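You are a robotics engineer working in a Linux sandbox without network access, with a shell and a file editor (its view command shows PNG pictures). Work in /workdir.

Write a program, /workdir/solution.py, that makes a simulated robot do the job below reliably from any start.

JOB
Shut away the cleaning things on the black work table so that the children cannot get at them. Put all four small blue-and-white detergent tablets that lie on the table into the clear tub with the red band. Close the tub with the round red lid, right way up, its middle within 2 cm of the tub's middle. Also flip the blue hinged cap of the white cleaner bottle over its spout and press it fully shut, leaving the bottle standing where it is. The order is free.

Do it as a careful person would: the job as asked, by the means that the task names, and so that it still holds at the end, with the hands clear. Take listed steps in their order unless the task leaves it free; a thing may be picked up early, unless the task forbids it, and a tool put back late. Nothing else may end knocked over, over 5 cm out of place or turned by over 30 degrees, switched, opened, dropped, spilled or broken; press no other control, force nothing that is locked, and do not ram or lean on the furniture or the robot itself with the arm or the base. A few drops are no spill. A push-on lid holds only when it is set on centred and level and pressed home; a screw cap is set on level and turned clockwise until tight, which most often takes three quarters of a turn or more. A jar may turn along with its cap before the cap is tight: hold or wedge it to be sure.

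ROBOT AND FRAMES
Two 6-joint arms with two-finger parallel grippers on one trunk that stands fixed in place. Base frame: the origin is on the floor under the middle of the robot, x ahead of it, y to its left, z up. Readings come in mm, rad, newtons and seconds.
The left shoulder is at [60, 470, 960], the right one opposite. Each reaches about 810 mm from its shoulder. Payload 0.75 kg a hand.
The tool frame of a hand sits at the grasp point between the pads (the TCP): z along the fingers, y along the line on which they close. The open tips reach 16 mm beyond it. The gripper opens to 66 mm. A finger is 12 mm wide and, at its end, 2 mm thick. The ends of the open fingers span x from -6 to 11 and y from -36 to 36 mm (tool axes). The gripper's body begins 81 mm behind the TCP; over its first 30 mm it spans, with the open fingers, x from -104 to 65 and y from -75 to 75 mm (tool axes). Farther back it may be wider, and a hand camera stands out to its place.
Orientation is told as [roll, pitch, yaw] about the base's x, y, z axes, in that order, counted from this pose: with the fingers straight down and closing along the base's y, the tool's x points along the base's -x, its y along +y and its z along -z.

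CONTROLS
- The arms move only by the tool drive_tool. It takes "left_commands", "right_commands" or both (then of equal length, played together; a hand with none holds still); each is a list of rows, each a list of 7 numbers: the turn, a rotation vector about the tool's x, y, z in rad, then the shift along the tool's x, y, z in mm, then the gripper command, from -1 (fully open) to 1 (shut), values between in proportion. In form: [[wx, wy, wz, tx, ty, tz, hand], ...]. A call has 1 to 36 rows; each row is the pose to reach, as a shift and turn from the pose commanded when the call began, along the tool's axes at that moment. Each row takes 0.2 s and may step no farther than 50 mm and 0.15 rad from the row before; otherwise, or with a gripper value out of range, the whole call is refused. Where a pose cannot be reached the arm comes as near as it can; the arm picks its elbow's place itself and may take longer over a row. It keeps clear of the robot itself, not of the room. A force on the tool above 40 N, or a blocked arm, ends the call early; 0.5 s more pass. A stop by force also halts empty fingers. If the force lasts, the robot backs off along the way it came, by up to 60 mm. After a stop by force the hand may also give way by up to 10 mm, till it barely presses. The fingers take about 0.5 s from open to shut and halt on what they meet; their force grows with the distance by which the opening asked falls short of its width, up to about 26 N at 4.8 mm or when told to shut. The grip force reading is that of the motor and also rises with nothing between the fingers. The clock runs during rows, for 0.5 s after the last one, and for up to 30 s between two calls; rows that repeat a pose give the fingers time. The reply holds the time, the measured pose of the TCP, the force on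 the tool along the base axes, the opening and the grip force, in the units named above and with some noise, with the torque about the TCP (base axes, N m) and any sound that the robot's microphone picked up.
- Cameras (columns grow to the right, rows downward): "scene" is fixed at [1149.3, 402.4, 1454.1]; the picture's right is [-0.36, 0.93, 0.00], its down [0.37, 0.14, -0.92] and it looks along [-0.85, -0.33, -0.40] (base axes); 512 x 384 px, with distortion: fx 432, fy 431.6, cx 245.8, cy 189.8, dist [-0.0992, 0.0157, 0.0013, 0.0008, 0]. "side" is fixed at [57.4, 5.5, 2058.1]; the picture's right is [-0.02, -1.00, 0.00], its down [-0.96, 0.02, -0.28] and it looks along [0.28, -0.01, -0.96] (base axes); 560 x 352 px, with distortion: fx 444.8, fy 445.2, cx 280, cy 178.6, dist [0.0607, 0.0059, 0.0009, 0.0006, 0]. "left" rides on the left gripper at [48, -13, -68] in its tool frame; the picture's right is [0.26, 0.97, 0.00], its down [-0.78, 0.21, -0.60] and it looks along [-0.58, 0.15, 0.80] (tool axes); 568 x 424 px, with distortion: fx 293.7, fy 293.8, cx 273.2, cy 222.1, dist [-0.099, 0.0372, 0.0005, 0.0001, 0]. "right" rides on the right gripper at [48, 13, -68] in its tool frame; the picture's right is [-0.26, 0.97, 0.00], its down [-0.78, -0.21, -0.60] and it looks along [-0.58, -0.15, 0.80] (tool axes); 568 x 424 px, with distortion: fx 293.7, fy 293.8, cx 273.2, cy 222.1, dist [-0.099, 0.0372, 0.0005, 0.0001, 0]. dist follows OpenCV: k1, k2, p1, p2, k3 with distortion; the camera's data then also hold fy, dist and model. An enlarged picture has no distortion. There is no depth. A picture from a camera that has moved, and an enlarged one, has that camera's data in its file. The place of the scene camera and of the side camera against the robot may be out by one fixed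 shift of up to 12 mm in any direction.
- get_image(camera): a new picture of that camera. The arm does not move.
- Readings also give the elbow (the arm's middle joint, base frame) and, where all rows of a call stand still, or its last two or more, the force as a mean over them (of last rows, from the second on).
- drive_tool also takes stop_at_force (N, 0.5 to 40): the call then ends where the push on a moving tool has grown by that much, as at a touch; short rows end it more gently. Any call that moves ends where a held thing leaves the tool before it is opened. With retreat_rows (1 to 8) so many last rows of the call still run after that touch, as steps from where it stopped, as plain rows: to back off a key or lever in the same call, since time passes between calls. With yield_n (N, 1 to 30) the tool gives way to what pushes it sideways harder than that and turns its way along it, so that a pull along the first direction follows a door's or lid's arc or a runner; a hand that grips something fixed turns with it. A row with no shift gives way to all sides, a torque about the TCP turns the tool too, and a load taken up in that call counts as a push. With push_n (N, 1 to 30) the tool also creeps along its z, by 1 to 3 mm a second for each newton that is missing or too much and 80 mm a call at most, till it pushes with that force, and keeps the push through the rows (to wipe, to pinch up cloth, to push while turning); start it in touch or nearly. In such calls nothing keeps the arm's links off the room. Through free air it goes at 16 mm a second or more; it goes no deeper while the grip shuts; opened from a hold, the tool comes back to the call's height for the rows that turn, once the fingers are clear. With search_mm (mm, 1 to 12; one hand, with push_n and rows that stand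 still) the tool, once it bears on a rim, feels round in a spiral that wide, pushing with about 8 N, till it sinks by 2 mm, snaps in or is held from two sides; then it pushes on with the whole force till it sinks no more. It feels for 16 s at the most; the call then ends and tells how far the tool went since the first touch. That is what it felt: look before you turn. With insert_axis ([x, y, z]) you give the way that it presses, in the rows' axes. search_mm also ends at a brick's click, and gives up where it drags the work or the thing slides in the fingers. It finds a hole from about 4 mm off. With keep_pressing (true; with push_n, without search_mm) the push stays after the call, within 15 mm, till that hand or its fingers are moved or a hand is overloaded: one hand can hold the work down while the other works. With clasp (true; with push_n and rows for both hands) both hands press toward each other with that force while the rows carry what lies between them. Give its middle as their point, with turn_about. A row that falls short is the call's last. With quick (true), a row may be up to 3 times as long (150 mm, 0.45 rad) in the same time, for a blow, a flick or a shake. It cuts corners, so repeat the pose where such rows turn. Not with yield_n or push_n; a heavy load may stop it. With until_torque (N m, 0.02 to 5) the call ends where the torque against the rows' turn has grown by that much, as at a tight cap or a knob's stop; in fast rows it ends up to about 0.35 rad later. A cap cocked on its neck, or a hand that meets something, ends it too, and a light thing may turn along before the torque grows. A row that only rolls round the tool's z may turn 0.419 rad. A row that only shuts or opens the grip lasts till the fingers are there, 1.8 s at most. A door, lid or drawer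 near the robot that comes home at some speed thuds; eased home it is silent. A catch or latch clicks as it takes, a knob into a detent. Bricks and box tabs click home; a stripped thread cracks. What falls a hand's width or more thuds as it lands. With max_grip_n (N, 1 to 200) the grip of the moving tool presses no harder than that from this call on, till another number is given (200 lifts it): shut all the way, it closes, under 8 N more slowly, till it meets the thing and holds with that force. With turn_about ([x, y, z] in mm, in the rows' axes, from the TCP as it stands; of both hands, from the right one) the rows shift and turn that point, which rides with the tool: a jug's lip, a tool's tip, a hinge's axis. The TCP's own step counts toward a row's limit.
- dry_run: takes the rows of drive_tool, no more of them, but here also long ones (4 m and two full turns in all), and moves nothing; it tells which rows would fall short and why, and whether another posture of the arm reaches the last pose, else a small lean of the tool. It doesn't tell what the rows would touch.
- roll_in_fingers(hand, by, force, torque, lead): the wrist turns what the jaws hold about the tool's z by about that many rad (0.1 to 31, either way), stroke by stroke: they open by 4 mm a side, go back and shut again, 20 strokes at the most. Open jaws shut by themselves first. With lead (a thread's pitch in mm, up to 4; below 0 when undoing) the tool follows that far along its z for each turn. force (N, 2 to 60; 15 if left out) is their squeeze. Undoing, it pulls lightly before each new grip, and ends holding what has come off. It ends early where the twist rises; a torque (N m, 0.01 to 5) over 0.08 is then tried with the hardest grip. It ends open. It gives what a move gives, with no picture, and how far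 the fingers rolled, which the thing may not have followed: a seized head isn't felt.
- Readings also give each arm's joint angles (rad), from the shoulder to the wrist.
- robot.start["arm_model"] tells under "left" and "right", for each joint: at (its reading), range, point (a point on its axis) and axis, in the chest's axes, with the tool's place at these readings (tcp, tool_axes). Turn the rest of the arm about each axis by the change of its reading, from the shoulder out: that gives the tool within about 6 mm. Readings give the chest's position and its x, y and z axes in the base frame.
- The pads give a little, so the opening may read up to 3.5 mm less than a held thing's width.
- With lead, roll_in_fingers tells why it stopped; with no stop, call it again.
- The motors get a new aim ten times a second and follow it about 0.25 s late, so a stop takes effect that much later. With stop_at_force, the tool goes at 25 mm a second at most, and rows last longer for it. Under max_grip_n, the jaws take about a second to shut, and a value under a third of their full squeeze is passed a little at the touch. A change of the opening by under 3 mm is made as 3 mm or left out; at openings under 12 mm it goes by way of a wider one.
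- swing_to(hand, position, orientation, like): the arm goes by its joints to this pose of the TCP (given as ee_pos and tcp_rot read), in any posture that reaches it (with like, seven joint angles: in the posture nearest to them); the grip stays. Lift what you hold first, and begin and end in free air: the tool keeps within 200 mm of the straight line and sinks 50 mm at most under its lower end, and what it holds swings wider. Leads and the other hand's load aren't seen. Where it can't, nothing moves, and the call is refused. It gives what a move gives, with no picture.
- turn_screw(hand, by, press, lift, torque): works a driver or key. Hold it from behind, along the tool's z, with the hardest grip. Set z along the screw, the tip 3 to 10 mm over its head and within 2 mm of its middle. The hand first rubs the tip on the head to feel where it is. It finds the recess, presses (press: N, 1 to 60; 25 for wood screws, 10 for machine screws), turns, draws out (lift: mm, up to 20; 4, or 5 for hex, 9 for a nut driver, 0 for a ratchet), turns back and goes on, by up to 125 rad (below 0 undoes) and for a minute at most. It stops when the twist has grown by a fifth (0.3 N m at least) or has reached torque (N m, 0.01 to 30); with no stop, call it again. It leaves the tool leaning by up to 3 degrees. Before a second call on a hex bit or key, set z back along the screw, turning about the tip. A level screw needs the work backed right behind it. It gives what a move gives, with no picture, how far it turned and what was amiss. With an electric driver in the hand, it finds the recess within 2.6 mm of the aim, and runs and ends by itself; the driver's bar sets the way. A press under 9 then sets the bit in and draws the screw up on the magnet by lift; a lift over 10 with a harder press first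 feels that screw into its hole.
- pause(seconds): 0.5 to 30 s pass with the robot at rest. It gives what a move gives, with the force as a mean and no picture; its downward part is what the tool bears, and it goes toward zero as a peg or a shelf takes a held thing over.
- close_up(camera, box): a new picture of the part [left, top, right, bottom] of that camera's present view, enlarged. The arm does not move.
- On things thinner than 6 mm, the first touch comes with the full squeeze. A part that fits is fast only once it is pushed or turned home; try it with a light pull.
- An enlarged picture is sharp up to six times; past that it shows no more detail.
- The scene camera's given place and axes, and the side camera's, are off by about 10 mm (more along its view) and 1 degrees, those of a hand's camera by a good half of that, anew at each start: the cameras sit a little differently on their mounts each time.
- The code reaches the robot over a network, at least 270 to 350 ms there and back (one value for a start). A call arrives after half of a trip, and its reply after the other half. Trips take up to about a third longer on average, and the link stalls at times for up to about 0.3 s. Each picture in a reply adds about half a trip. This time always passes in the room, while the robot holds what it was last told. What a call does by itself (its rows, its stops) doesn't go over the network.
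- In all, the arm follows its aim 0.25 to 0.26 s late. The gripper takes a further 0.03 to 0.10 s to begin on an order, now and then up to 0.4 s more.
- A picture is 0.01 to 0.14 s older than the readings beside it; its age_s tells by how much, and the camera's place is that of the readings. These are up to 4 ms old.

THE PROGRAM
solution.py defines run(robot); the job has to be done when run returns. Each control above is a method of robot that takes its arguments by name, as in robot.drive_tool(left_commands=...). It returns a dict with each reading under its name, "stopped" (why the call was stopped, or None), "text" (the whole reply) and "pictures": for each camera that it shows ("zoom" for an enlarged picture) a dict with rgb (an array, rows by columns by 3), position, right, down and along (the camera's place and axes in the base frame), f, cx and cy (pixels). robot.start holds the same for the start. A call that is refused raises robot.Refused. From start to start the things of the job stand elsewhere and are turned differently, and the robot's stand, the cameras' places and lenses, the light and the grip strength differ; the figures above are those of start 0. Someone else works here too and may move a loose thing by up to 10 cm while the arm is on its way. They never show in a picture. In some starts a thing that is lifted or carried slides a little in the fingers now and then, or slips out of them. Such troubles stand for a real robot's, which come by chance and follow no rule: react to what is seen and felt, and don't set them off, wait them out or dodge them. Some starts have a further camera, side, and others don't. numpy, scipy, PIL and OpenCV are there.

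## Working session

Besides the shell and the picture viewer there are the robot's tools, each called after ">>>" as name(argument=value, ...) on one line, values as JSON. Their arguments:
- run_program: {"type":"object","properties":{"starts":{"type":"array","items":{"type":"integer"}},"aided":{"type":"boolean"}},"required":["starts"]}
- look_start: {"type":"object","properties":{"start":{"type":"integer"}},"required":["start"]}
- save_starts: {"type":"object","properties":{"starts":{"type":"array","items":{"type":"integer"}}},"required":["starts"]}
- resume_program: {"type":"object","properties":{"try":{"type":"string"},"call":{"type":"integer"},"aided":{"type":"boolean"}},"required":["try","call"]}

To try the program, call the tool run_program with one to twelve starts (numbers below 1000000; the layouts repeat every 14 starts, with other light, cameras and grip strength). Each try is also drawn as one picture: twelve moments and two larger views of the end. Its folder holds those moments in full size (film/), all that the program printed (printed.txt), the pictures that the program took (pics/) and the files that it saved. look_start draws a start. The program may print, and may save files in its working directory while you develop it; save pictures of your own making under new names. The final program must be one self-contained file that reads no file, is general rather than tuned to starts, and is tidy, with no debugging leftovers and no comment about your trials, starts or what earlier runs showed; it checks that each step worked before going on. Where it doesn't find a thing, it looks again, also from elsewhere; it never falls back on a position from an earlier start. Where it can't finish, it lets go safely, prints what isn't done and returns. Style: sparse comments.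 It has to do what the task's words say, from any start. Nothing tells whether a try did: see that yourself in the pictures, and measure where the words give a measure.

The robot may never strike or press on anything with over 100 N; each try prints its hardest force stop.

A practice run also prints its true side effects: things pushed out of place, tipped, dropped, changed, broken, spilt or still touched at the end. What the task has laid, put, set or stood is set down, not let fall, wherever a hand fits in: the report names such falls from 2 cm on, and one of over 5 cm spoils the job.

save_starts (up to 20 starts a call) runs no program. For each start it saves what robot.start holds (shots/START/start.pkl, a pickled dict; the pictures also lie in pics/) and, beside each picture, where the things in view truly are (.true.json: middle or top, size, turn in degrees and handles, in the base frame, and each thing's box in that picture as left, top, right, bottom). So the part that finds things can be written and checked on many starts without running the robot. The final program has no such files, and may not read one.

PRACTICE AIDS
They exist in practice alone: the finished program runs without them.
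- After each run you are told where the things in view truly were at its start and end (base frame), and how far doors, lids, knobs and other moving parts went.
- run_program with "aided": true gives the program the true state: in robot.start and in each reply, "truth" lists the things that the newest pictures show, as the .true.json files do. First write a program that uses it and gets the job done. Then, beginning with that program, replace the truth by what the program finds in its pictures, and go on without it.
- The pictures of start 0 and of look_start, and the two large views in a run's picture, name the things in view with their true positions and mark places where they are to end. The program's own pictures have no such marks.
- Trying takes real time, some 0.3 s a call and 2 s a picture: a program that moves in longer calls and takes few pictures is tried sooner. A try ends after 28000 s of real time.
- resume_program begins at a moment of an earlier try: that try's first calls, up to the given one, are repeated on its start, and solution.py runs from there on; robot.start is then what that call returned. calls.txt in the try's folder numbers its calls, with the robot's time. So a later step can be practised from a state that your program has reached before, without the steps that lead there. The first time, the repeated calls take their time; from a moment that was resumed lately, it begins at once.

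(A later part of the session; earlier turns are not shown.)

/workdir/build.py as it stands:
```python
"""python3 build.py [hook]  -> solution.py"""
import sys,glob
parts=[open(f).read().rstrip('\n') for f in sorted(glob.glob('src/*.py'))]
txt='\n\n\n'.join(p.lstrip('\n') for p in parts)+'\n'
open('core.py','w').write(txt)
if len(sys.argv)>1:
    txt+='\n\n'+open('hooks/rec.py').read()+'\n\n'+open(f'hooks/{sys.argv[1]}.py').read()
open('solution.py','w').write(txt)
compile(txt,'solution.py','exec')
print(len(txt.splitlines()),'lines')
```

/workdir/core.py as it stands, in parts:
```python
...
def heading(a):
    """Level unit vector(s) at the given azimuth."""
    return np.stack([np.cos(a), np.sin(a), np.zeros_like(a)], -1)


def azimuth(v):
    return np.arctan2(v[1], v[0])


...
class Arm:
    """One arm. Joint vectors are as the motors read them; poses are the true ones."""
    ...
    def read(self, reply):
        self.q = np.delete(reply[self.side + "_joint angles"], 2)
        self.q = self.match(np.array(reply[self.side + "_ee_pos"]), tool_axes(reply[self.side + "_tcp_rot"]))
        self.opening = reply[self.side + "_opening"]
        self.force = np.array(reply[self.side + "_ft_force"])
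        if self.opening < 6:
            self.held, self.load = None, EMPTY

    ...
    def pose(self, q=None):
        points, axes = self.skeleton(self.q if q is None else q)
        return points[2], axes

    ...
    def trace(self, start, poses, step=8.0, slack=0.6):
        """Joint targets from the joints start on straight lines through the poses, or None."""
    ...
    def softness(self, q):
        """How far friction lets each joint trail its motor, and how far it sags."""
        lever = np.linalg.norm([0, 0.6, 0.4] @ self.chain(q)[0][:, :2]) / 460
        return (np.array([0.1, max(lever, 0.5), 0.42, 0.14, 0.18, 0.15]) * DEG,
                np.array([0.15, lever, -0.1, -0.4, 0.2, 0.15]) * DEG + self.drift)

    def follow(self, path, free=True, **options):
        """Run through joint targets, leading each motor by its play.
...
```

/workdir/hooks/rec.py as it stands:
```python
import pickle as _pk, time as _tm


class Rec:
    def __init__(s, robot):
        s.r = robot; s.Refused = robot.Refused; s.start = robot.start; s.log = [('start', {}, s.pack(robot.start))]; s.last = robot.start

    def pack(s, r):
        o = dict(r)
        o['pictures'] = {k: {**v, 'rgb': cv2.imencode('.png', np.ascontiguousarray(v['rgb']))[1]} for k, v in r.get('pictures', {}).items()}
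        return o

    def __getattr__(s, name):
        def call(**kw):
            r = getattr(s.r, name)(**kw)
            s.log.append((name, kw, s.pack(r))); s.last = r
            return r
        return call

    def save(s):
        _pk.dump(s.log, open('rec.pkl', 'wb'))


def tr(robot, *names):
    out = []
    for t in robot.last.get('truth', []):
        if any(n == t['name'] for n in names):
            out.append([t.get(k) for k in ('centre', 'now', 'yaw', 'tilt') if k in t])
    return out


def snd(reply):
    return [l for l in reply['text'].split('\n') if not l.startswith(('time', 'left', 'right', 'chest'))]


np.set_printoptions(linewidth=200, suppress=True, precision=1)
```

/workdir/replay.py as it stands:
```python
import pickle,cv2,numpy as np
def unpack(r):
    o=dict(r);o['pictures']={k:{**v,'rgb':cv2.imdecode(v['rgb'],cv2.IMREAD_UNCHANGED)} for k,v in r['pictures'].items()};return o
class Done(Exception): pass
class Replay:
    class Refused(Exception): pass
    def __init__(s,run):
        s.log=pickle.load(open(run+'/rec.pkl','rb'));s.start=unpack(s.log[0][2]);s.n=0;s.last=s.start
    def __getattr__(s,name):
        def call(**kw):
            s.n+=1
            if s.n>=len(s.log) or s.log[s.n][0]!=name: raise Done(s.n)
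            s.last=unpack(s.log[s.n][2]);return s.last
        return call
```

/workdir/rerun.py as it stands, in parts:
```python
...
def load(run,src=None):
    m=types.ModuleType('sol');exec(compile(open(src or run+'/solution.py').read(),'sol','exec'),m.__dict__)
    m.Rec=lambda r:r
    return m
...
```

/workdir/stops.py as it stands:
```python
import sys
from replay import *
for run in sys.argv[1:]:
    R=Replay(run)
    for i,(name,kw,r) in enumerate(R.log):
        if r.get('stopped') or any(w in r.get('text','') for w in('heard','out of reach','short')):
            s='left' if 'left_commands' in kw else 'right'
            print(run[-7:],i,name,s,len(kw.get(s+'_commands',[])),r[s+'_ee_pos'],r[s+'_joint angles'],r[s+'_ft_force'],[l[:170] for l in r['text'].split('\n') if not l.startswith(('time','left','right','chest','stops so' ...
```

>>> run_program(starts=[19,20,21,22,23,24], aided=true)

```text
start 19: the program ran to its end; ended at 731 s after 332 calls; force stops 0; side effects: none; picture: runs/019_start19/film.png
truly, at the start (base frame, mm): detergent tablet middle [243.0, 68.0, 936.0], turned 107.0 degrees; detergent tub middle [502.0, 65.0, 966.0], turned -178.0 degrees; detergent tablet middle [238.0, 127.0, 936.0], turned -47.0 degrees; detergent tablet middle [495.0, 192.0, 936.0], turned -6.0 degrees; detergent tablet middle [333.0, -75.0, 936.0], turned 159.0 degrees; red tub lid middle [330.0, 259.0, 937.0], turned -179.0 degrees; cream cleaner flip lid middle [480.0, -70.0, 1142.0], turned to 150.0 degrees (shut 0.0, open 150.0); brass pestle middle [525.0, 635.0, 998.0], turned -90.0 degrees; sour cherry middle [543.0, 401.0, 942.0], turned -90.0 degrees; sour cherry middle [543.0, 378.0, 942.0], turned -90.0 degrees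; saucer middle [555.0, 390.0, 937.0], turned -90.0 degrees; sour cherry middle [566.0, 401.0, 942.0], turned -90.0 degrees; side plate middle [570.0, -455.0, 937.0], turned -90.0 degrees; sour cherry middle [566.0, 378.0, 942.0], turned -90.0 degrees; brass mortar middle [590.0, 540.0, 964.0], turned -90.0 degrees; cherry stoner plunger middle [680.0, 380.0, 1071.0], slid to -0.0 (shut 0.0, open 22.0)
truly, at the end (base frame, mm): detergent tablet middle [516.0, 37.0, 940.0], turned -62.0 degrees; detergent tub middle [502.0, 65.0, 966.0], turned -178.0 degrees; detergent tablet middle [526.0, 79.0, 940.0], turned -152.0 degrees; detergent tablet middle [522.0, 78.0, 956.0], turned 0.0 degrees; detergent tablet middle [514.0, 41.0, 956.0], turned 118.0 degrees; red tub lid middle [330.0, 259.0, 937.0], turned -179.0 degrees; cream cleaner flip lid middle [440.0, -70.0, 1138.0], turned to -0.0 degrees (shut 0.0, open 150.0); sour cherry middle [543.0, 401.0, 942.0], turned -90.0 degrees; sour cherry middle [543.0, 378.0, 942.0], turned -90.0 degrees; saucer middle [555.0, 390.0, 937.0], turned -90.0 degrees; sour cherry middle [566.0, 401.0, 942.0], turned -90.0 degrees; side plate middle [570.0, -455.0, 937.0], turned -90.0 degrees; sour cherry middle [566.0, 378.0, 942.0], turned -90.0 degrees; cherry stoner plunger middle [680.0, 380.0, 1071.0], slid to -0.0 (shut 0.0, open 22.0); pomegranate half middle [600.0, -294.0, 947.0], turned -90.0 degrees; pomegranate plate middle [600.0, -260.0, 939.0], turned -90.0 degrees
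truly, parts that move: cream cleaner flip lid turns from 0 (shut) to 150 (open) degrees: 150 at the start, 0 to 150 on the way, -0 at the end; cherry stoner plunger slides from 0 (shut) to 22 (open) mm: -0 at the start, -0 to -0 on the way, -0 at the end; press lever turns from 0 (shut) to 62 (open) degrees: 0 at the start, 0 to 0 on the way, 0 at the end
  49 cap [ 440.6  -70.4 1134. ] 0.15 147.59 [0.8 0.5 0.5 0.5 0.7]
  54 ready [-0.5  2.8  0.8] [[0.6 1.7]
 [0.4 1. ]]
  61 cap [ 440.8  -70.3 1134. ] 0.12 17.32 [0.4 0.5 0.5 0.6 0.9]
  65 ready [ 0.2  0.4 -0.2] [[0.6 0.9]
 [1.  0.7]]
  73 press 6 True [ 9.3 11.2 21.8] [-5.  -1.5 10.4]
  78 cap [ 441.4  -70.  1133.7] 0.11 6.5 [0.7 0.7 0.7 0.7 0.9]
  87 picked left [244.7  69.3 929.1] 17 22.4
  94 packed 5 [ 13.6 -28.2   6.5] [ 12.6 -29.2   4. ] 1
 102 picked left [240.1 127.6 929.1] 17 22.4
 109 packed 7 [23.8 13.3 10.1] [23.8 13.5  4. ] 1
 117 picked left [333.7 -73.6 929.1] 19 22.4
 125 packed 4 [ 11.4 -23.5  24.9] [ 11.4 -23.5  20. ] 0
 133 picked left [498.4 190.9 929.1] 25 33.3
 140 packed 10 [18.3 11.3 31.4] [18.3 11.3 20. ] 0
 143 slide [333.3 258.1 929.1] None [0.  0.1] [264.7 288.6 929.1]
Setback: the lid is not where it was.
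 191 slide [333.4 258.1 929.1] None [0.  0.1] [264.7 288.6 929.1]
Setback: the lid is not where it was.
 238 slide [333.1 258.1 929.1] None [0.  0.1] [264.7 288.6 929.1]
Setback: the lid is not where it was.
 285 slide [333.2 258.2 929.1] None [0.  0.1] [264.7 288.7 929.1]
Setback: the lid is not where it was.
 332 slide [333.1 258.2 929.1] None [0.  0.1] [264.7 288.6 929.1]
Setback: the lid is not where it was.
Not done: the tub is not closed.

start 20: the program ran to its end; ended at 1407 s after 646 calls; force stops 0; side effects: none; picture: runs/019_start20/film.png
truly, at the start (base frame, mm): detergent tablet middle [345.0, 175.0, 936.0], turned -29.0 degrees; detergent tub middle [520.0, 140.0, 966.0], turned -90.0 degrees; detergent tablet middle [415.0, 172.0, 936.0], turned -77.0 degrees; detergent tablet middle [542.0, 251.0, 936.0], turned -111.0 degrees; detergent tablet middle [376.0, -145.0, 936.0], turned -2.0 degrees; red tub lid middle [372.0, 424.0, 937.0], turned 18.0 degrees; cream cleaner flip lid middle [530.0, -20.0, 1142.0], turned to 150.0 degrees (shut 0.0, open 150.0); sour cherry middle [593.0, 451.0, 942.0], turned -90.0 degrees; sour cherry middle [593.0, 428.0, 942.0], turned -90.0 degrees; saucer middle [605.0, 440.0, 937.0], turned -90.0 degrees; sour cherry middle [616.0, 451.0, 942.0], turned -90.0 degrees; sour cherry middle [616.0, 428.0, 942.0], turned -90.0 degrees; brass pestle middle [575.0, 685.0, 998.0], turned -90.0 degrees; side plate middle [620.0, -405.0, 937.0], turned -90.0 degrees; brass mortar middle [640.0, 590.0, 964.0], turned -90.0 degrees; cherry stoner plunger middle [730.0, 430.0, 1071.0], slid to -0.0 (shut 0.0, open 22.0)
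truly, at the end (base frame, mm): detergent tablet middle [553.0, 134.0, 940.0], turned 166.0 degrees; detergent tub middle [521.0, 138.0, 966.0], turned -90.0 degrees; detergent tablet middle [514.0, 109.0, 956.0], turned -4.0 degrees; detergent tablet middle [512.0, 112.0, 940.0], turned 14.0 degrees; detergent tablet middle [561.0, 131.0, 956.0], turned 75.0 degrees; red tub lid middle [372.0, 424.0, 937.0], turned 18.0 degrees; cream cleaner flip lid middle [490.0, -20.0, 1138.0], turned to -0.0 degrees (shut 0.0, open 150.0); sour cherry middle [593.0, 451.0, 942.0], turned -90.0 degrees; sour cherry middle [593.0, 428.0, 942.0], turned -90.0 degrees; saucer middle [605.0, 440.0, 937.0], turned -90.0 degrees; sour cherry middle [616.0, 451.0, 942.0], turned -90.0 degrees; sour cherry middle [616.0, 428.0, 942.0], turned -90.0 degrees; brass pestle middle [575.0, 685.0, 998.0], turned -90.0 degrees; side plate middle [620.0, -405.0, 937.0], turned -90.0 degrees; brass mortar middle [640.0, 590.0, 964.0], turned -90.0 degrees; cherry stoner plunger middle [730.0, 430.0, 1071.0], slid to -0.0 (shut 0.0, open 22.0)
truly, parts that move: cream cleaner flip lid turns from 0 (shut) to 150 (open) degrees: 150 at the start, -0 to 150 on the way, -0 at the end; cherry stoner plunger slides from 0 (shut) to 22 (open) mm: -0 at the start, -0 to -0 on the way, -0 at the end; press lever turns from 0 (shut) to 62 (open) degrees: 0 at the start, 0 to 0 on the way, 0 at the end
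  49 cap [ 490.3  -30.8 1133. ] -0.52 147.26 [0.8 0.8 0.6 0.6 0.6]
  54 ready None [[0.5 1.9]
 [0.3 1. ]]
  61 cap [ 490.9  -30.  1132.4] -4.49 21.73 [0.5 0.5 0.5 0.7 0.8]
Setback: the flap is still up.
Setback: the cap is not where it was.
 160 cap [ 491.1  -30.4 1132.1] -4.53 19.81 [0.5 0.5 0.4 0.6 0.7]
 163 ready [ 1.   0.4 -0.2] [[0.5 0.9]
 [1.  0.7]]
 168 press 8 True [ 3.8  4.2 16.6] [-7.5 -1.1 11. ]
 173 cap [ 491.6  -30.6 1132.5] -4.52 -2.15 [0.5 0.5 0.5 0.4 0.9]
 184 picked left [349.4 166.8 927.6] 17 22.2
 193 packed 5 [29.3 -4.2  9. ] [33.2 -5.3  4. ] 1
 201 picked left [549.3 240.2 927.6] 25 22.2
Setback: the tub is not where it was.
Setback: the tub is not where it was.
 290 picked left [419.  162.4 927.6] 28 33.5
 297 packed 8 [ -5.6 -25.2  23. ] [ -9.6 -30.4   4. ] 1
 306 picked left [ 375.4 -152.3  927.6] 41 33.9
Setback: the tub is not where it was.
Setback: a tablet was not found.
Setback: a tablet was not found.
 458 slide [380.9 415.  927.6] None [0.  0.1] [319.5 341.  927.6]
Setback: the lid is not where it was.
 505 slide [381.  415.1 927.6] None [0.  0.1] [319.5 341.1 927.6]
Setback: the lid is not where it was.
 552 slide [381.  414.8 927.6] None [0.  0.1] [319.5 340.9 927.6]
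Setback: the lid is not where it was.
 599 slide [381.  414.9 927.6] None [0.  0.1] [319.5 341.  927.6]
Setback: the lid is not where it was.
 646 slide [381.  414.8 927.6] None [0.  0.1] [319.5 340.8 927.6]
Setback: the lid is not where it was.
Not done: not all tablets are in the tub; the tub is not closed.

start 21: the program ran to its end; ended at 1266 s after 558 calls; force stops 0; side effects: none; picture: runs/019_start21/film.png
truly, at the start (base frame, mm): detergent tablet middle [399.0, 51.0, 936.0], turned 152.0 degrees; detergent tub middle [524.0, 172.0, 966.0], turned 23.0 degrees; detergent tablet middle [400.0, 110.0, 936.0], turned 145.0 degrees; detergent tablet middle [548.0, 363.0, 936.0], turned -124.0 degrees; detergent tablet middle [453.0, -63.0, 936.0], turned 96.0 degrees; red tub lid middle [386.0, 420.0, 937.0], turned 131.0 degrees; cream cleaner flip lid middle [530.0, 30.0, 1142.0], turned to 150.0 degrees (shut 0.0, open 150.0); sour cherry middle [593.0, 478.0, 942.0], turned -90.0 degrees; sour cherry middle [593.0, 501.0, 942.0], turned -90.0 degrees; saucer middle [605.0, 490.0, 937.0], turned -90.0 degrees; sour cherry middle [616.0, 478.0, 942.0], turned -90.0 degrees; sour cherry middle [616.0, 501.0, 942.0], turned -90.0 degrees; side plate middle [620.0, -355.0, 937.0], turned -90.0 degrees; brass pestle middle [575.0, 735.0, 998.0], turned -90.0 degrees; brass mortar middle [640.0, 640.0, 964.0], turned -90.0 degrees; cherry stoner plunger middle [730.0, 480.0, 1071.0], slid to -0.0 (shut 0.0, open 22.0)
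truly, at the end (base frame, mm): detergent tablet middle [512.0, 184.0, 940.0], turned -25.0 degrees; detergent tub middle [524.0, 172.0, 966.0], turned 24.0 degrees; detergent tablet middle [536.0, 146.0, 956.0], turned 108.0 degrees; detergent tablet middle [537.0, 155.0, 940.0], turned 58.0 degrees; detergent tablet middle [555.0, 185.0, 943.0], turned -58.0 degrees; red tub lid middle [386.0, 420.0, 937.0], turned 131.0 degrees; cream cleaner flip lid middle [489.0, 30.0, 1138.0], turned to -0.0 degrees (shut 0.0, open 150.0); sour cherry middle [593.0, 478.0, 942.0], turned -90.0 degrees; sour cherry middle [593.0, 501.0, 942.0], turned -90.0 degrees; saucer middle [605.0, 490.0, 937.0], turned -90.0 degrees; sour cherry middle [616.0, 478.0, 942.0], turned -90.0 degrees; sour cherry middle [616.0, 501.0, 942.0], turned -90.0 degrees; side plate middle [620.0, -355.0, 937.0], turned -90.0 degrees; brass pestle middle [575.0, 735.0, 998.0], turned -90.0 degrees; brass mortar middle [640.0, 640.0, 964.0], turned -90.0 degrees; cherry stoner plunger middle [730.0, 480.0, 1071.0], slid to -0.0 (shut 0.0, open 22.0)
truly, parts that move: cream cleaner flip lid turns from 0 (shut) to 150 (open) degrees: 150 at the start, -0 to 150 on the way, -0 at the end; cherry stoner plunger slides from 0 (shut) to 22 (open) mm: -0 at the start, -0 to -0 on the way, -0 at the end; press lever turns from 0 (shut) to 62 (open) degrees: 0 at the start, 0 to 0 on the way, 0 at the end
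  49 cap [ 492.6   27.  1138.1] -1.64 148.73 [0.9 0.9 0.6 0.6 0.7]
  53 ready None [[0.3 1.7]
 [0.  0.9]]
  60 cap [ 492.5   26.5 1137.9] 2.36 23.21 [0.5 0.5 0.7 0.5 0.8]
Setback: the flap is still up.
 110 cap [ 492.7   26.3 1137.5] 3.86 22.66 [0.5 0.5 0.5 0.7 0.9]
 113 ready [ 0.3 -0.   0.3] [[0.2 1.5]
 [0.9 0.6]]
 120 cap [ 492.4   26.3 1138.1] 6.28 22.17 [0.5 0.5 0.8 0.8 0.8]
Setback: the flap is still up.
 170 cap [ 492.7   26.5 1137.8] 4.19 22.05 [0.5 0.5 0.5 0.7 0.8]
 173 ready [0.3 0.9 0.2] [[0.2 1.5]
 [1.  0.5]]
 180 cap [ 492.5   26.6 1137.7] 4.44 20.96 [0.5 0.5 0.7 0.7 0.8]
Setback: the flap is still up.
 230 cap [ 492.7   26.5 1137.6] 3.3 21.9 [0.5 0.5 0.5 0.7 0.9]
 233 ready [ 0.3 -0.1  0.3] [[0.2 1.5]
 [0.9 0.6]]
 240 cap [ 492.6   26.5 1137.6] 5.48 20.53 [0.5 0.5 0.7 0.7 0.8]
Setback: the flap is still up.
 290 cap [ 492.    26.6 1138.1] 5.47 19.59 [0.5 0.5 0.4 0.7 0.9]
 294 ready [ 1.  -0.6 -0.8] [[0.5 1.6]
 [1.  0.8]]
 300 press 10 True [ 3.6 -5.2 20.4] [-5.1  3.6 10.9]
 305 cap [ 492.    27.1 1138.2] 5.47 -1.71 [0.5 0.5 0.5 0.5 0.9]
 315 picked left [556.7 357.5 932.6] 17 22.4
 322 packed 4 [ 11.9 -15.3  11.8] [ 13.4 -17.9   4. ] 1
 330 picked left [403.  108.3 932.6] 25 22.4
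 337 packed 4 [ 13.4 -24.9  24.3] [ 13.4 -24.9  20. ] 0
 345 picked left [402.3  49.1 932.6] 20 22.4
 352 packed 10 [-14.2  12.3  17.8] [-12.5  11.4   4. ] 1
 360 picked left [452.4 -65.5 932.6] 46 34.0
 367 packed 14 [37.5 17.6 19.8] [37.5 17.6  4. ] 0
 370 slide [395.4 417.6 932.6] None [0.  0.1] [319.  328.8 932.6]
Setback: the lid is not where it was.
 417 slide [395.  417.9 932.6] None [0.  0.1] [319.  329.1 932.6]
Setback: the lid is not where it was.
 464 slide [395.2 417.8 932.6] None [0.  0.1] [319.  329.  932.6]
Setback: the lid is not where it was.
 511 slide [395.2 417.7 932.6] None [0.  0.1] [319.  328.9 932.6]
Setback: the lid is not where it was.
 558 slide [394.9 417.9 932.6] None [0.  0.1] [319.  329.1 932.6]
Setback: the lid is not where it was.
Not done: the tub is not closed.

start 22: the program ran to its end; ended at 1408 s after 668 calls; force stops 4, the hardest at 40 N; side effects: none; picture: runs/019_start22/film.png
truly, at the start (base frame, mm): detergent tablet middle [351.0, 64.0, 936.0], turned -102.0 degrees; detergent tub middle [475.0, 83.0, 966.0], turned 1.0 degrees; detergent tablet middle [322.0, 143.0, 936.0], turned -98.0 degrees; detergent tablet middle [572.0, 266.0, 936.0], turned -7.0 degrees; detergent tablet middle [342.0, -75.0, 936.0], turned -110.0 degrees; red tub lid middle [375.0, 317.0, 937.0], turned -114.0 degrees; cream cleaner flip lid middle [530.0, -70.0, 1142.0], turned to 150.0 degrees (shut 0.0, open 150.0); brass pestle middle [575.0, 635.0, 998.0], turned -90.0 degrees; sour cherry middle [593.0, 401.0, 942.0], turned -90.0 degrees; sour cherry middle [593.0, 378.0, 942.0], turned -90.0 degrees; saucer middle [605.0, 390.0, 937.0], turned -90.0 degrees; side plate middle [620.0, -455.0, 937.0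], turned -90.0 degrees; sour cherry middle [616.0, 401.0, 942.0], turned -90.0 degrees; sour cherry middle [616.0, 378.0, 942.0], turned -90.0 degrees; brass mortar middle [640.0, 540.0, 964.0], turned -90.0 degrees; pomegranate half middle [650.0, -294.0, 947.0], turned -90.0 degrees
truly, at the end (base frame, mm): detergent tablet middle [471.0, 65.0, 972.0], turned 107.0 degrees; detergent tub middle [475.0, 83.0, 966.0], turned 1.0 degrees; detergent tablet middle [471.0, 64.0, 940.0], turned 26.0 degrees; detergent tablet middle [507.0, 90.0, 940.0], turned -150.0 degrees; detergent tablet middle [470.0, 58.0, 956.0], turned -82.0 degrees; red tub lid middle [375.0, 317.0, 937.0], turned -114.0 degrees; cream cleaner flip lid middle [489.0, -70.0, 1138.0], turned to -0.0 degrees (shut 0.0, open 150.0); brass pestle middle [575.0, 635.0, 998.0], turned -90.0 degrees; sour cherry middle [593.0, 401.0, 942.0], turned -90.0 degrees; sour cherry middle [593.0, 378.0, 942.0], turned -90.0 degrees; saucer middle [605.0, 390.0, 937.0], turned -90.0 degrees; side plate middle [620.0, -455.0, 937.0], turned -90.0 degrees; sour cherry middle [616.0, 401.0, 942.0], turned -90.0 degrees; sour cherry middle [616.0, 378.0, 942.0], turned -90.0 degrees; brass mortar middle [640.0, 540.0, 964.0], turned -90.0 degrees; pomegranate half middle [650.0, -294.0, 947.0], turned -90.0 degrees
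truly, parts that move: cream cleaner flip lid turns from 0 (shut) to 150 (open) degrees: 150 at the start, -0 to 150 on the way, -0 at the end; cherry stoner plunger slides from 0 (shut) to 22 (open) mm: -0 at the start, -0 to -0 on the way, -0 at the end; press lever turns from 0 (shut) to 62 (open) degrees: 0 at the start, 0 to 0 on the way, 0 at the end
  49 cap [ 487.4  -72.4 1130.1] -0.5 148.03 [0.8 0.8 0.5 0.5 0.7]
  55 ready None [[0.3 1.8]
 [0.  1. ]]
  62 cap [ 487.2  -72.7 1129.8] -0.51 13.23 [0.4 0.4 0.5 0.6 0.9]
  65 ready [ 0.6  0.5 -0.1] [[0.5 1.1]
 [1.  0.7]]
  74 press 6 True [ 7.6  8.8 18.8] [-4.3  1.  10.3]
  79 cap [ 487.5  -71.9 1129.1] -0.51 9.93 [0.5 0.5 0.5 0.5 0.8]
Setback: the cap has not snapped shut.
 129 cap [ 487.6  -71.9 1129. ] -0.51 5.24 [0.4 0.4 0.4 0.4 0.8]
 132 ready [ 0.5 -0.3  0. ] [[0.5 1.1]
 [1.  0.7]]
 145 press 12 False [2.6 3.3 3.7] [-9.5 -2.6 11.9]
 150 cap [ 487.5  -71.9 1129.6] -0.54 10.3 [0.5 0.5 0.5 0.5 0.8]
Setback: the cap has not snapped shut.
 200 cap [ 487.4  -72.6 1129.4] -0.54 5.86 [0.4 0.4 0.4 0.4 0.8]
 208 ready [ 1.   0.3 -0.2] [[0.5 1.3]
 [1.  0.7]]
 222 press 14 False [2.  3.5 4.5] [-12.5  -3.8  11.4]
 227 cap [ 487.1  -72.1 1129.5] -0.55 11.58 [0.5 0.5 0.5 0.5 0.7]
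Setback: the cap has not snapped shut.
 277 cap [ 487.3  -72.3 1129.1] -0.56 6.64 [0.4 0.4 0.4 0.5 0.8]
 280 ready [ 0.6 -0.1 -0.1] [[0.5 1.1]
 [1.  0.7]]
 292 press 10 False [2.7 3.5 4.9] [-10.   -3.4  11.8]
 297 cap [ 487.1  -72.6 1129.5] -0.59 9.78 [0.4 0.5 0.5 0.5 0.8]
Setback: the cap has not snapped shut.
 347 cap [ 487.2  -72.7 1129.1] -0.59 5.3 [0.5 0.4 0.4 0.4 0.8]
 352 ready [ 0.6  0.2 -0.1] [[0.5 1.1]
 [1.  0.7]]
 365 press 14 False [2.8 3.6 5.1] [-10.4  -4.   12. ]
 370 cap [ 487.3  -72.2 1129.5] -0.61 9.29 [0.4 0.5 0.5 0.5 0.8]
Setback: the cap has not snapped shut.
 424 picked left [321.6 142.3 924.7] 17 22.3
 431 packed 4 [ -5.4 -18.6   7.7] [ -3.2 -18.    4. ] 1
 439 picked left [572.1 261.7 924.7] 18 22.3
 446 packed 9 [31.1  6.4  9.5] [32.3  7.   4. ] 1
 455 picked left [340.  -75.1 924.7] 23 22.4
 462 packed 5 [ -6.7 -23.9  23.4] [ -1.1 -44.7   4. ] 1
 470 picked left [349.6  61.6 924.7] 24 33.4
 477 packed 6 [ -3.9 -18.2  32. ] [ -3.9 -18.2  20. ] 0
 480 slide [377.  314.3 924.7] None [0.  0.1] [312.9 300.  924.7]
Setback: the lid is not where it was.
 527 slide [377.  314.2 924.7] None [0.  0.1] [312.9 299.9 924.7]
Setback: the lid is not where it was.
 574 slide [376.9 314.4 924.7] None [0.  0.1] [312.9 300.1 924.7]
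Setback: the lid is not where it was.
 621 slide [376.9 314.2 924.7] None [0.  0.1] [312.9 299.8 924.7]
Setback: the lid is not where it was.
 668 slide [377.1 314.4 924.7] None [0.  0.1] [312.9 300.1 924.7]
Setback: the lid is not where it was.
Not done: the cleaner's cap is not shut; the tub is not closed.

start 23: the program ran to its end; ended at 875 s after 394 calls; force stops 0; side effects: none; picture: runs/019_start23/film.png
truly, at the start (base frame, mm): detergent tablet middle [332.0, 15.0, 936.0], turned -20.0 degrees; detergent tub middle [558.0, 65.0, 966.0], turned 176.0 degrees; detergent tablet middle [372.0, 147.0, 936.0], turned 97.0 degrees; detergent tablet middle [607.0, 295.0, 936.0], turned 56.0 degrees; detergent tablet middle [332.0, -34.0, 936.0], turned 74.0 degrees; red tub lid middle [415.0, 310.0, 937.0], turned 152.0 degrees; cream cleaner flip lid middle [530.0, -70.0, 1142.0], turned to 150.0 degrees (shut 0.0, open 150.0); brass pestle middle [575.0, 635.0, 998.0], turned -90.0 degrees; sour cherry middle [593.0, 401.0, 942.0], turned -90.0 degrees; sour cherry middle [593.0, 378.0, 942.0], turned -90.0 degrees; saucer middle [605.0, 390.0, 937.0], turned -90.0 degrees; side plate middle [620.0, -455.0, 937.0], turned -90.0 degrees; sour cherry middle [616.0, 401.0, 942.0], turned -90.0 degrees; sour cherry middle [616.0, 378.0, 942.0], turned -90.0 degrees; brass mortar middle [640.0, 540.0, 964.0], turned -90.0 degrees; pomegranate half middle [650.0, -294.0, 947.0], turned -90.0 degrees
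truly, at the end (base frame, mm): detergent tablet middle [544.0, 33.0, 940.0], turned -11.0 degrees; detergent tub middle [558.0, 65.0, 966.0], turned 176.0 degrees; detergent tablet middle [575.0, 59.0, 940.0], turned -19.0 degrees; detergent tablet middle [532.0, 34.0, 956.0], turned -21.0 degrees; detergent tablet middle [570.0, 58.0, 956.0], turned 111.0 degrees; red tub lid middle [415.0, 310.0, 937.0], turned 152.0 degrees; cream cleaner flip lid middle [490.0, -70.0, 1138.0], turned to -0.0 degrees (shut 0.0, open 150.0); brass pestle middle [575.0, 635.0, 998.0], turned -90.0 degrees; sour cherry middle [593.0, 401.0, 942.0], turned -90.0 degrees; sour cherry middle [593.0, 378.0, 942.0], turned -90.0 degrees; saucer middle [605.0, 390.0, 937.0], turned -90.0 degrees; sour cherry middle [616.0, 401.0, 942.0], turned -90.0 degrees; side plate middle [620.0, -455.0, 937.0], turned -90.0 degrees; sour cherry middle [616.0, 378.0, 942.0], turned -90.0 degrees; brass mortar middle [640.0, 540.0, 964.0], turned -90.0 degrees; pomegranate half middle [650.0, -294.0, 947.0], turned -90.0 degrees
truly, parts that move: cream cleaner flip lid turns from 0 (shut) to 150 (open) degrees: 150 at the start, -0 to 150 on the way, -0 at the end; cherry stoner plunger slides from 0 (shut) to 22 (open) mm: -0 at the start, -0 to -0 on the way, -0 at the end; press lever turns from 0 (shut) to 62 (open) degrees: 0 at the start, 0 to 0 on the way, 0 at the end
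  49 cap [ 496.8  -63.1 1134. ] 0.63 147.31 [0.9 0.9 0.5 0.5 0.6]
  54 ready [-0.6  3.4  0.9] [[0.7 1.7]
 [0.4 1. ]]
  61 cap [ 496.8  -63.7 1134. ] -3.17 21.5 [0.5 0.5 0.5 0.8 0.9]
Setback: the flap is still up.
 111 cap [ 496.2  -63.1 1133.7] -4.37 22.9 [0.5 0.5 0.5 0.8 0.9]
 114 ready [ 0.2  2.  -0.8] [[0.5 2. ]
 [0.7 1. ]]
 121 cap [ 496.5  -63.3 1133.8] -4.32 17.3 [0.4 0.5 0.5 0.7 0.9]
 125 ready [ 0.5  0.9 -0. ] [[0.5 1.1]
 [1.  0.7]]
 135 press 10 True [-2.3 -1.6 14.9] [-7.8 -1.9 10.7]
 140 cap [ 495.8  -64.1 1133.6] -4.31 7.22 [0.3 0.4 0.4 0.4 0.8]
 149 picked left [376.2 152.1 928.7] 18 22.4
 156 packed 5 [17.9 -6.   7.7] [17.9 -6.   4. ] 0
 165 picked left [339.2 -29.3 928.7] 24 22.4
 172 packed 8 [12.5 -6.3 28.2] [12.5 -6.3 20. ] 0
 180 picked left [337.9  19.3 928.7] 21 22.4
 187 packed 31 [-17.4 -29.3  34.5] [-14.5 -34.    4. ] 1
 195 picked left [608.8 302.2 928.7] 32 22.4
 202 packed 14 [-16.8 -28.3  34.1] [-16.8 -28.3  20. ] 0
 205 slide [417.7 314.6 928.7] None [0.  0.1] [314.2 298.5 928.7]
Setback: the lid is not where it was.
 253 slide [417.7 315.  928.7] None [0.  0.1] [314.2 299.  928.7]
Setback: the lid is not where it was.
 300 slide [417.7 314.8 928.7] None [0.  0.1] [314.2 298.7 928.7]
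Setback: the lid is not where it was.
 347 slide [417.7 314.6 928.7] None [0.  0.1] [314.2 298.6 928.7]
Setback: the lid is not where it was.
 394 slide [417.7 314.7 928.7] None [0.  0.1] [314.2 298.6 928.7]
Setback: the lid is not where it was.
Not done: the tub is not closed.

start 24: the program ran to its end; ended at 1338 s after 604 calls; force stops 3, the hardest at 40 N; side effects: none; picture: runs/019_start24/film.png
truly, at the start (base frame, mm): detergent tablet middle [314.0, 113.0, 936.0], turned 82.0 degrees; detergent tub middle [512.0, 83.0, 966.0], turned 6.0 degrees; detergent tablet middle [399.0, 138.0, 936.0], turned 4.0 degrees; detergent tablet middle [604.0, 219.0, 936.0], turned 176.0 degrees; detergent tablet middle [315.0, 63.0, 936.0], turned -87.0 degrees; red tub lid middle [361.0, 280.0, 937.0], turned -5.0 degrees; cream cleaner flip lid middle [530.0, -70.0, 1142.0], turned to 150.0 degrees (shut 0.0, open 150.0); brass pestle middle [575.0, 635.0, 998.0], turned -90.0 degrees; sour cherry middle [593.0, 401.0, 942.0], turned -90.0 degrees; sour cherry middle [593.0, 378.0, 942.0], turned -90.0 degrees; saucer middle [605.0, 390.0, 937.0], turned -90.0 degrees; side plate middle [620.0, -455.0, 937.0], turned -90.0 degrees; sour cherry middle [616.0, 401.0, 942.0], turned -90.0 degrees; sour cherry middle [616.0, 378.0, 942.0], turned -90.0 degrees; brass mortar middle [640.0, 540.0, 964.0], turned -90.0 degrees; pomegranate half middle [650.0, -294.0, 947.0], turned -90.0 degrees
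truly, at the end (base frame, mm): detergent tablet middle [536.0, 95.0, 940.0], turned 89.0 degrees; detergent tub middle [512.0, 83.0, 966.0], turned 6.0 degrees; detergent tablet middle [531.0, 53.0, 956.0], turned 51.0 degrees; detergent tablet middle [537.0, 102.0, 956.0], turned 179.0 degrees; detergent tablet middle [525.0, 53.0, 940.0], turned 120.0 degrees; red tub lid middle [361.0, 280.0, 937.0], turned -5.0 degrees; cream cleaner flip lid middle [490.0, -70.0, 1138.0], turned to -0.0 degrees (shut 0.0, open 150.0); brass pestle middle [575.0, 635.0, 998.0], turned -90.0 degrees; sour cherry middle [593.0, 401.0, 942.0], turned -90.0 degrees; sour cherry middle [593.0, 378.0, 942.0], turned -90.0 degrees; saucer middle [605.0, 390.0, 937.0], turned -90.0 degrees; sour cherry middle [616.0, 401.0, 942.0], turned -90.0 degrees; side plate middle [620.0, -455.0, 937.0], turned -90.0 degrees; sour cherry middle [616.0, 378.0, 942.0], turned -90.0 degrees; brass mortar middle [640.0, 540.0, 964.0], turned -90.0 degrees; pomegranate half middle [650.0, -294.0, 947.0], turned -90.0 degrees
truly, parts that move: cream cleaner flip lid turns from 0 (shut) to 150 (open) degrees: 150 at the start, -0 to 150 on the way, -0 at the end; cherry stoner plunger slides from 0 (shut) to 22 (open) mm: -0 at the start, -0 to -0 on the way, -0 at the end; press lever turns from 0 (shut) to 62 (open) degrees: 0 at the start, 0 to 0 on the way, 0 at the end
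  49 cap [ 494.2  -67.2 1137.3] 0.28 147.67 [0.8 0.6 0.5 0.5 0.7]
  54 ready None [[0.5 1.8]
 [0.4 1. ]]
  61 cap [ 494.5  -67.  1137.1] -2.12 21.84 [0.5 0.5 0.6 0.8 0.9]
Setback: the flap is still up.
 111 cap [ 494.5  -67.  1136.9] -3.62 22.4 [0.5 0.5 0.5 0.7 0.9]
 114 ready [-0.2  3.2 -0.8] [[0.5 2. ]
 [0.8 1. ]]
 121 cap [ 494.4  -67.3 1137.5] -3.58 17.47 [0.5 0.5 0.5 0.7 0.9]
 124 ready [ 0.6  0.4 -0.1] [[0.6 0.9]
 [1.  0.7]]
 130 press 10 True [ 6.2  7.7 24.2] [-6.9 -3.  10.8]
 135 cap [ 494.8  -67.7 1137.2] -3.57 -2.03 [0.5 0.5 0.5 0.5 0.9]
 146 picked left [319.   64.9 932.1] 17 22.3
 153 packed 6 [ 13.3 -28.6  10.8] [ 13.3 -30.4   4. ] 1
 161 picked left [318.5 114.3 932.1] 17 22.3
 168 packed 8 [21.8 10.1 10. ] [24.7 12.3  4. ] 1
 177 picked left [402.6 139.6 932.1] 18 22.3
Setback: the tub is not where it was.
 239 picked left [607.2 221.5 932.1] 31 22.3
Setback: the left hand met something.
 273 packed 5 [23.  17.8 26.4] [23.  17.8 20. ] 0
Setback: the left arm was stopped on its way.
Setback: a tablet was not found.
Setback: a tablet was not found.
 416 slide [365.  281.2 932.1] None [0.  0.1] [315.6 281.2 932.1]
Setback: the lid is not where it was.
 463 slide [365.2 281.4 932.1] None [0.  0.1] [315.6 281.4 932.1]
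Setback: the lid is not where it was.
 510 slide [365.1 281.2 932.1] None [0.  0.1] [315.6 281.2 932.1]
Setback: the lid is not where it was.
 557 slide [365.2 281.2 932.1] None [0.  0.1] [315.6 281.2 932.1]
Setback: the lid is not where it was.
 604 slide [365.1 281.1 932.1] None [0.  0.1] [315.6 281.1 932.1]
Setback: the lid is not where it was.
Not done: not all tablets are in the tub; the tub is not closed.
```

```bash
cd /workdir && cat > hooks/job.py <<'E'
_run = run
_R = []
_N = []


def NOTE(*a):
    _N.append(' '.join(['%4d' % len(_R[0].log)] + [str(np.round(x, 2)).replace('\n', '') if isinstance(x, (float, tuple, list)) and len(np.shape(x)) < 3 else str(x) for x in a]))


def print(*a):
    import builtins
    NOTE(*a); builtins.print(*a)


def run(robot):
    robot = Rec(robot); _R.append(robot)
    try:
        _run(robot)
    finally:
        robot.save(); open('notes.txt', 'w').write('\n'.join(_N) + '\n')
E
python3 stops.py runs/019_start2[04] | cut -c1-330; python3 - <<'E'
import sys;sys.path.insert(0,'/workdir')
from replay import *
for s in(19,20,21,22,23,24):
    R=Replay(f'/workdir/runs/019_start{s}');last=None;out=[]
    for i,(n,kw,r) in enumerate(R.log):
        for t in r.get('truth',[]):
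            if t['name']=='cream cleaner flip lid' and n=='get_image' and t['now']!=last: last=t['now'];out.append((i,last))
    print(s,out)
E
```

```text
start20 167 drive_tool right 1 [474.0, -33.9, 1161.0] [0.794, 0.325, 0.0, 1.042, 0.065, 0.885, 1.539] [3.8, 4.2, 16.6] ['heard: click']
start24 129 drive_tool right 1 [478.3, -80.0, 1150.9] [0.768, 0.293, 0.0, 1.051, -0.059, 1.051, 1.546] [6.2, 7.7, 24.2] ['heard: click']
start24 241 drive_tool left 8 [510.7, 103.4, 1040.7] [0.763, 0.744, 0.0, 0.525, -0.232, 1.634, 0.737] [-19.7, 19.3, -13.6] ['stopped in row 3 (left hand): the force on the tool passed its limit at 40 N (the readings are from after the stop); the commanded pose is now the measured one']
start24 242 drive_tool left 2 [508.4, 101.9, 1047.2] [0.766, 0.726, 0.0, 0.538, -0.232, 1.623, 0.735] [3.9, -3.6, 4.1] ['stopped in row 2 (left hand): the force on the tool passed its limit at 40 N (the readings are from after the stop); the commanded pose is now the measured one']
start24 273 drive_tool left 17 [510.1, 104.8, 1044.3] [0.731, 0.724, 0.0, 0.541, -0.143, 1.623, 1.0] [-21.8, 20.0, -12.0] ['stopped in row 5 (left hand): the force on the tool passed its limit at 40 N (the readings are from after the stop); the commanded pose is now the measured one']
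19 [(2, 150.0), (58, 17.7), (75, -0.0)]
20 [(2, 150.0), (58, 23.6), (170, -0.0)]
21 [(2, 150.0), (57, 25.0), (117, 24.6), (177, 24.0), (237, 23.0), (302, -0.0)]
22 [(2, 150.0), (59, 16.0), (76, -0.0)]
23 [(2, 150.0), (58, 24.8), (118, 20.0), (137, -0.0)]
24 [(2, 150.0), (58, 25.0), (118, 20.7), (132, -0.0)]
```

```bash
cd /workdir && cat > t.py <<'E'
from replay import *
import glob
np.set_printoptions(linewidth=200,suppress=True,precision=2)
D=[]
for run in sorted(glob.glob('runs/01[89]*')):
    R=Replay(run);d=[]
    for i,(n,kw,r) in enumerate(R.log):
        if n=='drive_tool':
            s='left' if 'left_commands' in kw else 'right'
            if r[s+'_opening']<5: continue
            d.append((r[s+'_joint angles'][3],np.linalg.norm(r[s+'_ft_force']),bool(r['stopped'])))
    d=np.array(d);D.append(d)
    print(run[-7:],[ '%.0f/%d'%(d[m,1].max(),m.sum()) if m.any() else '-' for a,b in zip((0,.5,.55,.6,.65,.7,.8,1),(.5,.55,.6,.65,.7,.8,1,3)) for m in [(d[:,0]>=a)&(d[:,0]<b)]],d[:,2].sum())
R=Replay('runs/019_start24')
for i in range(236,246):
    n,kw,r=R.log[i]
    if n=='drive_tool': print(i,r['left_ee_pos'],r['left_joint angles'],r['left_ft_force'],np.array(kw['left_commands'])[[0,-1]])
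E
python3 t.py
```

```text
start14 ['29/6', '-', '28/9', '17/3', '30/18', '31/13', '29/9', '24/30'] 0.0
start16 ['30/6', '30/3', '-', '30/8', '26/2', '34/9', '31/11', '22/42'] 0.0
start26 ['30/2', '31/7', '33/4', '35/9', '38/14', '34/13', '32/10', '25/30'] 0.0
start19 ['31/9', '30/6', '36/1', '29/22', '30/18', '27/15', '29/15', '24/97'] 0.0
start20 ['33/10', '34/5', '33/2', '31/23', '35/48', '31/31', '30/35', '25/206'] 0.0
start21 ['32/6', '-', '-', '31/21', '28/35', '33/34', '26/32', '21/163'] 0.0
start22 ['32/5', '32/3', '31/4', '34/18', '35/42', '33/36', '34/35', '25/172'] 0.0
start23 ['34/7', '34/7', '36/10', '36/17', '34/26', '32/15', '29/19', '28/109'] 0.0
start24 ['35/4', '37/5', '18/4', '33/28', '33/39', '35/37', '30/28', '28/187'] 3.0
236 [602.5, 223.0, 951.9] [0.414, 0.712, 0.0, 0.873, 0.045, 1.278, 0.37] [-0.3, 0.9, 5.2] [[ 0.    0.   -0.01  0.52 -1.05  7.1  -0.24]
 [ 0.    0.   -0.01  0.41 -0.99 20.87 -0.24]]
237 [602.8, 222.0, 948.0] [0.414, 0.717, 0.0, 0.878, 0.047, 1.269, 0.37] [14.9, -7.4, 10.3] [[0. 0. 0. 0. 0. 0. 1.]
 [0. 0. 0. 0. 0. 0. 1.]]
238 [577.3, 238.2, 1049.0] [0.405, 0.604, 0.0, 0.738, 0.047, 1.52, 0.37] [-2.9, 0.5, -10.2] [[   0.     -0.      0.     -0.22   -0.02   -0.22    1.  ]
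 [   0.02   -0.05    0.     -3.43   -1.96 -131.22    1.  ]]
239 [507.7, 103.3, 1049.5] [0.77, 0.749, 0.0, 0.485, -0.244, 1.667, 0.731] [-22.5, 22.3, -12.8] [[  -0.05    0.     -0.     16.95  -33.16   -1.77    1.  ]
 [  -0.17   -0.06   -0.02   68.   -136.83   28.14    1.  ]]
241 [510.7, 103.4, 1040.7] [0.763, 0.744, 0.0, 0.525, -0.232, 1.634, 0.737] [-19.7, 19.3, -13.6] [[  0.03  -0.02  -0.01  -3.61   4.38 -13.13   1.  ]
 [ -0.     0.01  -0.     2.42   2.63  56.73   1.  ]]
242 [508.4, 101.9, 1047.2] [0.766, 0.726, 0.0, 0.538, -0.232, 1.623, 0.735] [3.9, -3.6, 4.1] [[  0.03  -0.03   0.    -4.7    2.   -25.21   1.  ]
 [  0.03  -0.03   0.    -3.74   0.67 -25.22   1.  ]]
243 [298.8, 470.6, 1157.1] [-0.021, -0.354, 0.0, 1.604, 0.023, 1.881, -0.016] [11.8, -2.2, 9.7] [[  -0.02    0.03    0.     -9.94   37.2   -16.33    1.  ]
 [   0.      0.34    0.01  158.18  368.63 -179.2     1.  ]]Traceback (most recent call last):
  File "/workdir/t.py", line 17, in <module>
    if n=='drive_tool': print(i,r['left_ee_pos'],r['left_joint angles'],r['left_ft_force'],np.array(kw['left_commands'])[[0,-1]])
                                                                                                    ~~^^^^^^^^^^^^^^^^^
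KeyError: 'left_commands'
```

```bash
cd /workdir && sed -n 236,243p runs/019_start24/calls.txt; cat > hooks/exp8.py <<'E'
def run(robot):
    log = _pk.load(open('/workdir/runs/019_start24/rec.pkl', 'rb'))
    class R: pass
    r = R(); r.start = dict(log[0][2]); r.drive_tool = robot.drive_tool
    a, b = Arm(r, 'left'), Arm(r, 'right'); a.other = b
    a.read(log[239][2]); a.grip = 0
    a.command = a.q - a.softness(a.q)[1]; a.aim = a.q.copy()
    tip, axes = a.tip(), a.pose()[1]
    for back in (0, 8, 16):
        top = tip - back * heading(azimuth(tip - a.shoulder))
        for step in (7, 3, 1.5, 14):
            out = []
            for goal in (top + 50 * axes[:, 2], top):
                for k in range(4):
                    path = a.trace(a.q, [(goal, axes)], step, 0.0)
                    ok = a.follow(path[1:])
                    out.append('%s %.0f q%.2f' % ('ok' if ok else 'STOP%d' % np.linalg.norm(a.tip() - goal), np.linalg.norm(a.force), a.q[2]))
                    if ok: break
            print(back, step, out)
E
python3 build.py exp8
```

```text
236 537.0 s drive_tool
237 539.9 s drive_tool
238 544.0 s drive_tool
239 549.4 s drive_tool
240 549.8 s get_image
241 551.5 s drive_tool
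242 553.0 s drive_tool
243 556.4 s drive_tool
1583 lines
```

>>> resume_program(try="019_start24", call=240, aided=true)

```text
start 24: the program ran to its end; ended at 644 s after 25 calls; force stops 1, the hardest at 40 N; side effects: wash tab is still touched; picture: runs/020_start24/film.png
truly, at the start (base frame, mm): detergent tablet middle [314.0, 113.0, 936.0], turned 82.0 degrees; detergent tub middle [512.0, 83.0, 966.0], turned 6.0 degrees; detergent tablet middle [399.0, 138.0, 936.0], turned 4.0 degrees; detergent tablet middle [604.0, 219.0, 936.0], turned 176.0 degrees; detergent tablet middle [315.0, 63.0, 936.0], turned -87.0 degrees; red tub lid middle [361.0, 280.0, 937.0], turned -5.0 degrees; cream cleaner flip lid middle [530.0, -70.0, 1142.0], turned to 150.0 degrees (shut 0.0, open 150.0); brass pestle middle [575.0, 635.0, 998.0], turned -90.0 degrees; sour cherry middle [593.0, 401.0, 942.0], turned -90.0 degrees; sour cherry middle [593.0, 378.0, 942.0], turned -90.0 degrees; saucer middle [605.0, 390.0, 937.0], turned -90.0 degrees; side plate middle [620.0, -455.0, 937.0], turned -90.0 degrees; sour cherry middle [616.0, 401.0, 942.0], turned -90.0 degrees; sour cherry middle [616.0, 378.0, 942.0], turned -90.0 degrees; brass mortar middle [640.0, 540.0, 964.0], turned -90.0 degrees; pomegranate half middle [650.0, -294.0, 947.0], turned -90.0 degrees
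truly, at the end (base frame, mm): detergent tablet middle [536.0, 95.0, 940.0], turned 89.0 degrees; detergent tub middle [512.0, 83.0, 966.0], turned 6.0 degrees; detergent tablet middle [531.0, 53.0, 956.0], turned 51.0 degrees; detergent tablet middle [498.0, 113.0, 1036.0], turned -180.0 degrees; detergent tablet middle [525.0, 53.0, 940.0], turned 120.0 degrees; red tub lid middle [361.0, 280.0, 937.0], turned -5.0 degrees; cream cleaner flip lid middle [490.0, -70.0, 1138.0], turned to -0.0 degrees (shut 0.0, open 150.0); cream cleaner middle [490.0, -70.0, 1031.0], turned -90.0 degrees; tea glass middle [580.0, -140.0, 969.0], turned -90.0 degrees; sour cherry middle [593.0, 378.0, 942.0], turned -90.0 degrees; sour cherry middle [616.0, 378.0, 942.0], turned -90.0 degrees; saucer middle [605.0, 390.0, 937.0], turned -90.0 degrees; sour cherry middle [593.0, 401.0, 942.0], turned -90.0 degrees; sour cherry middle [616.0, 401.0, 942.0], turned -90.0 degrees; cherry stoner plunger middle [730.0, 380.0, 1071.0], slid to -0.0 (shut 0.0, open 22.0); nutcracker middle [815.0, 210.0, 960.0], turned -90.0 degrees
truly, parts that move: cream cleaner flip lid turns from 0 (shut) to 150 (open) degrees: 150 at the start, -0 to 150 on the way, -0 at the end; cherry stoner plunger slides from 0 (shut) to 22 (open) mm: -0 at the start, -0 to -0 on the way, -0 at the end; press lever turns from 0 (shut) to 62 (open) degrees: 0 at the start, 0 to 0 on the way, 0 at the end
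0 7 ['ok 4 q0.64', 'ok 18 q0.48']
0 3 ['ok 33 q0.66', 'ok 24 q0.49']
0 1.5 ['ok 25 q0.66', 'ok 36 q0.49']
0 14 ['ok 24 q0.65', 'ok 29 q0.48']
8 7 ['STOP15 30 q0.61', 'ok 38 q0.75', 'ok 14 q0.63']
8 3 ['ok 11 q0.75', 'ok 10 q0.64']
8 1.5 ['ok 10 q0.74', 'ok 15 q0.62']
8 14 ['ok 9 q0.76', 'ok 13 q0.64']
16 7 ['ok 35 q0.81', 'ok 8 q0.72']
16 3 ['ok 11 q0.82', 'ok 8 q0.72']
16 1.5 ['ok 4 q0.84', 'ok 9 q0.73']
16 14 ['ok 9 q0.84', 'ok 10 q0.73']
```

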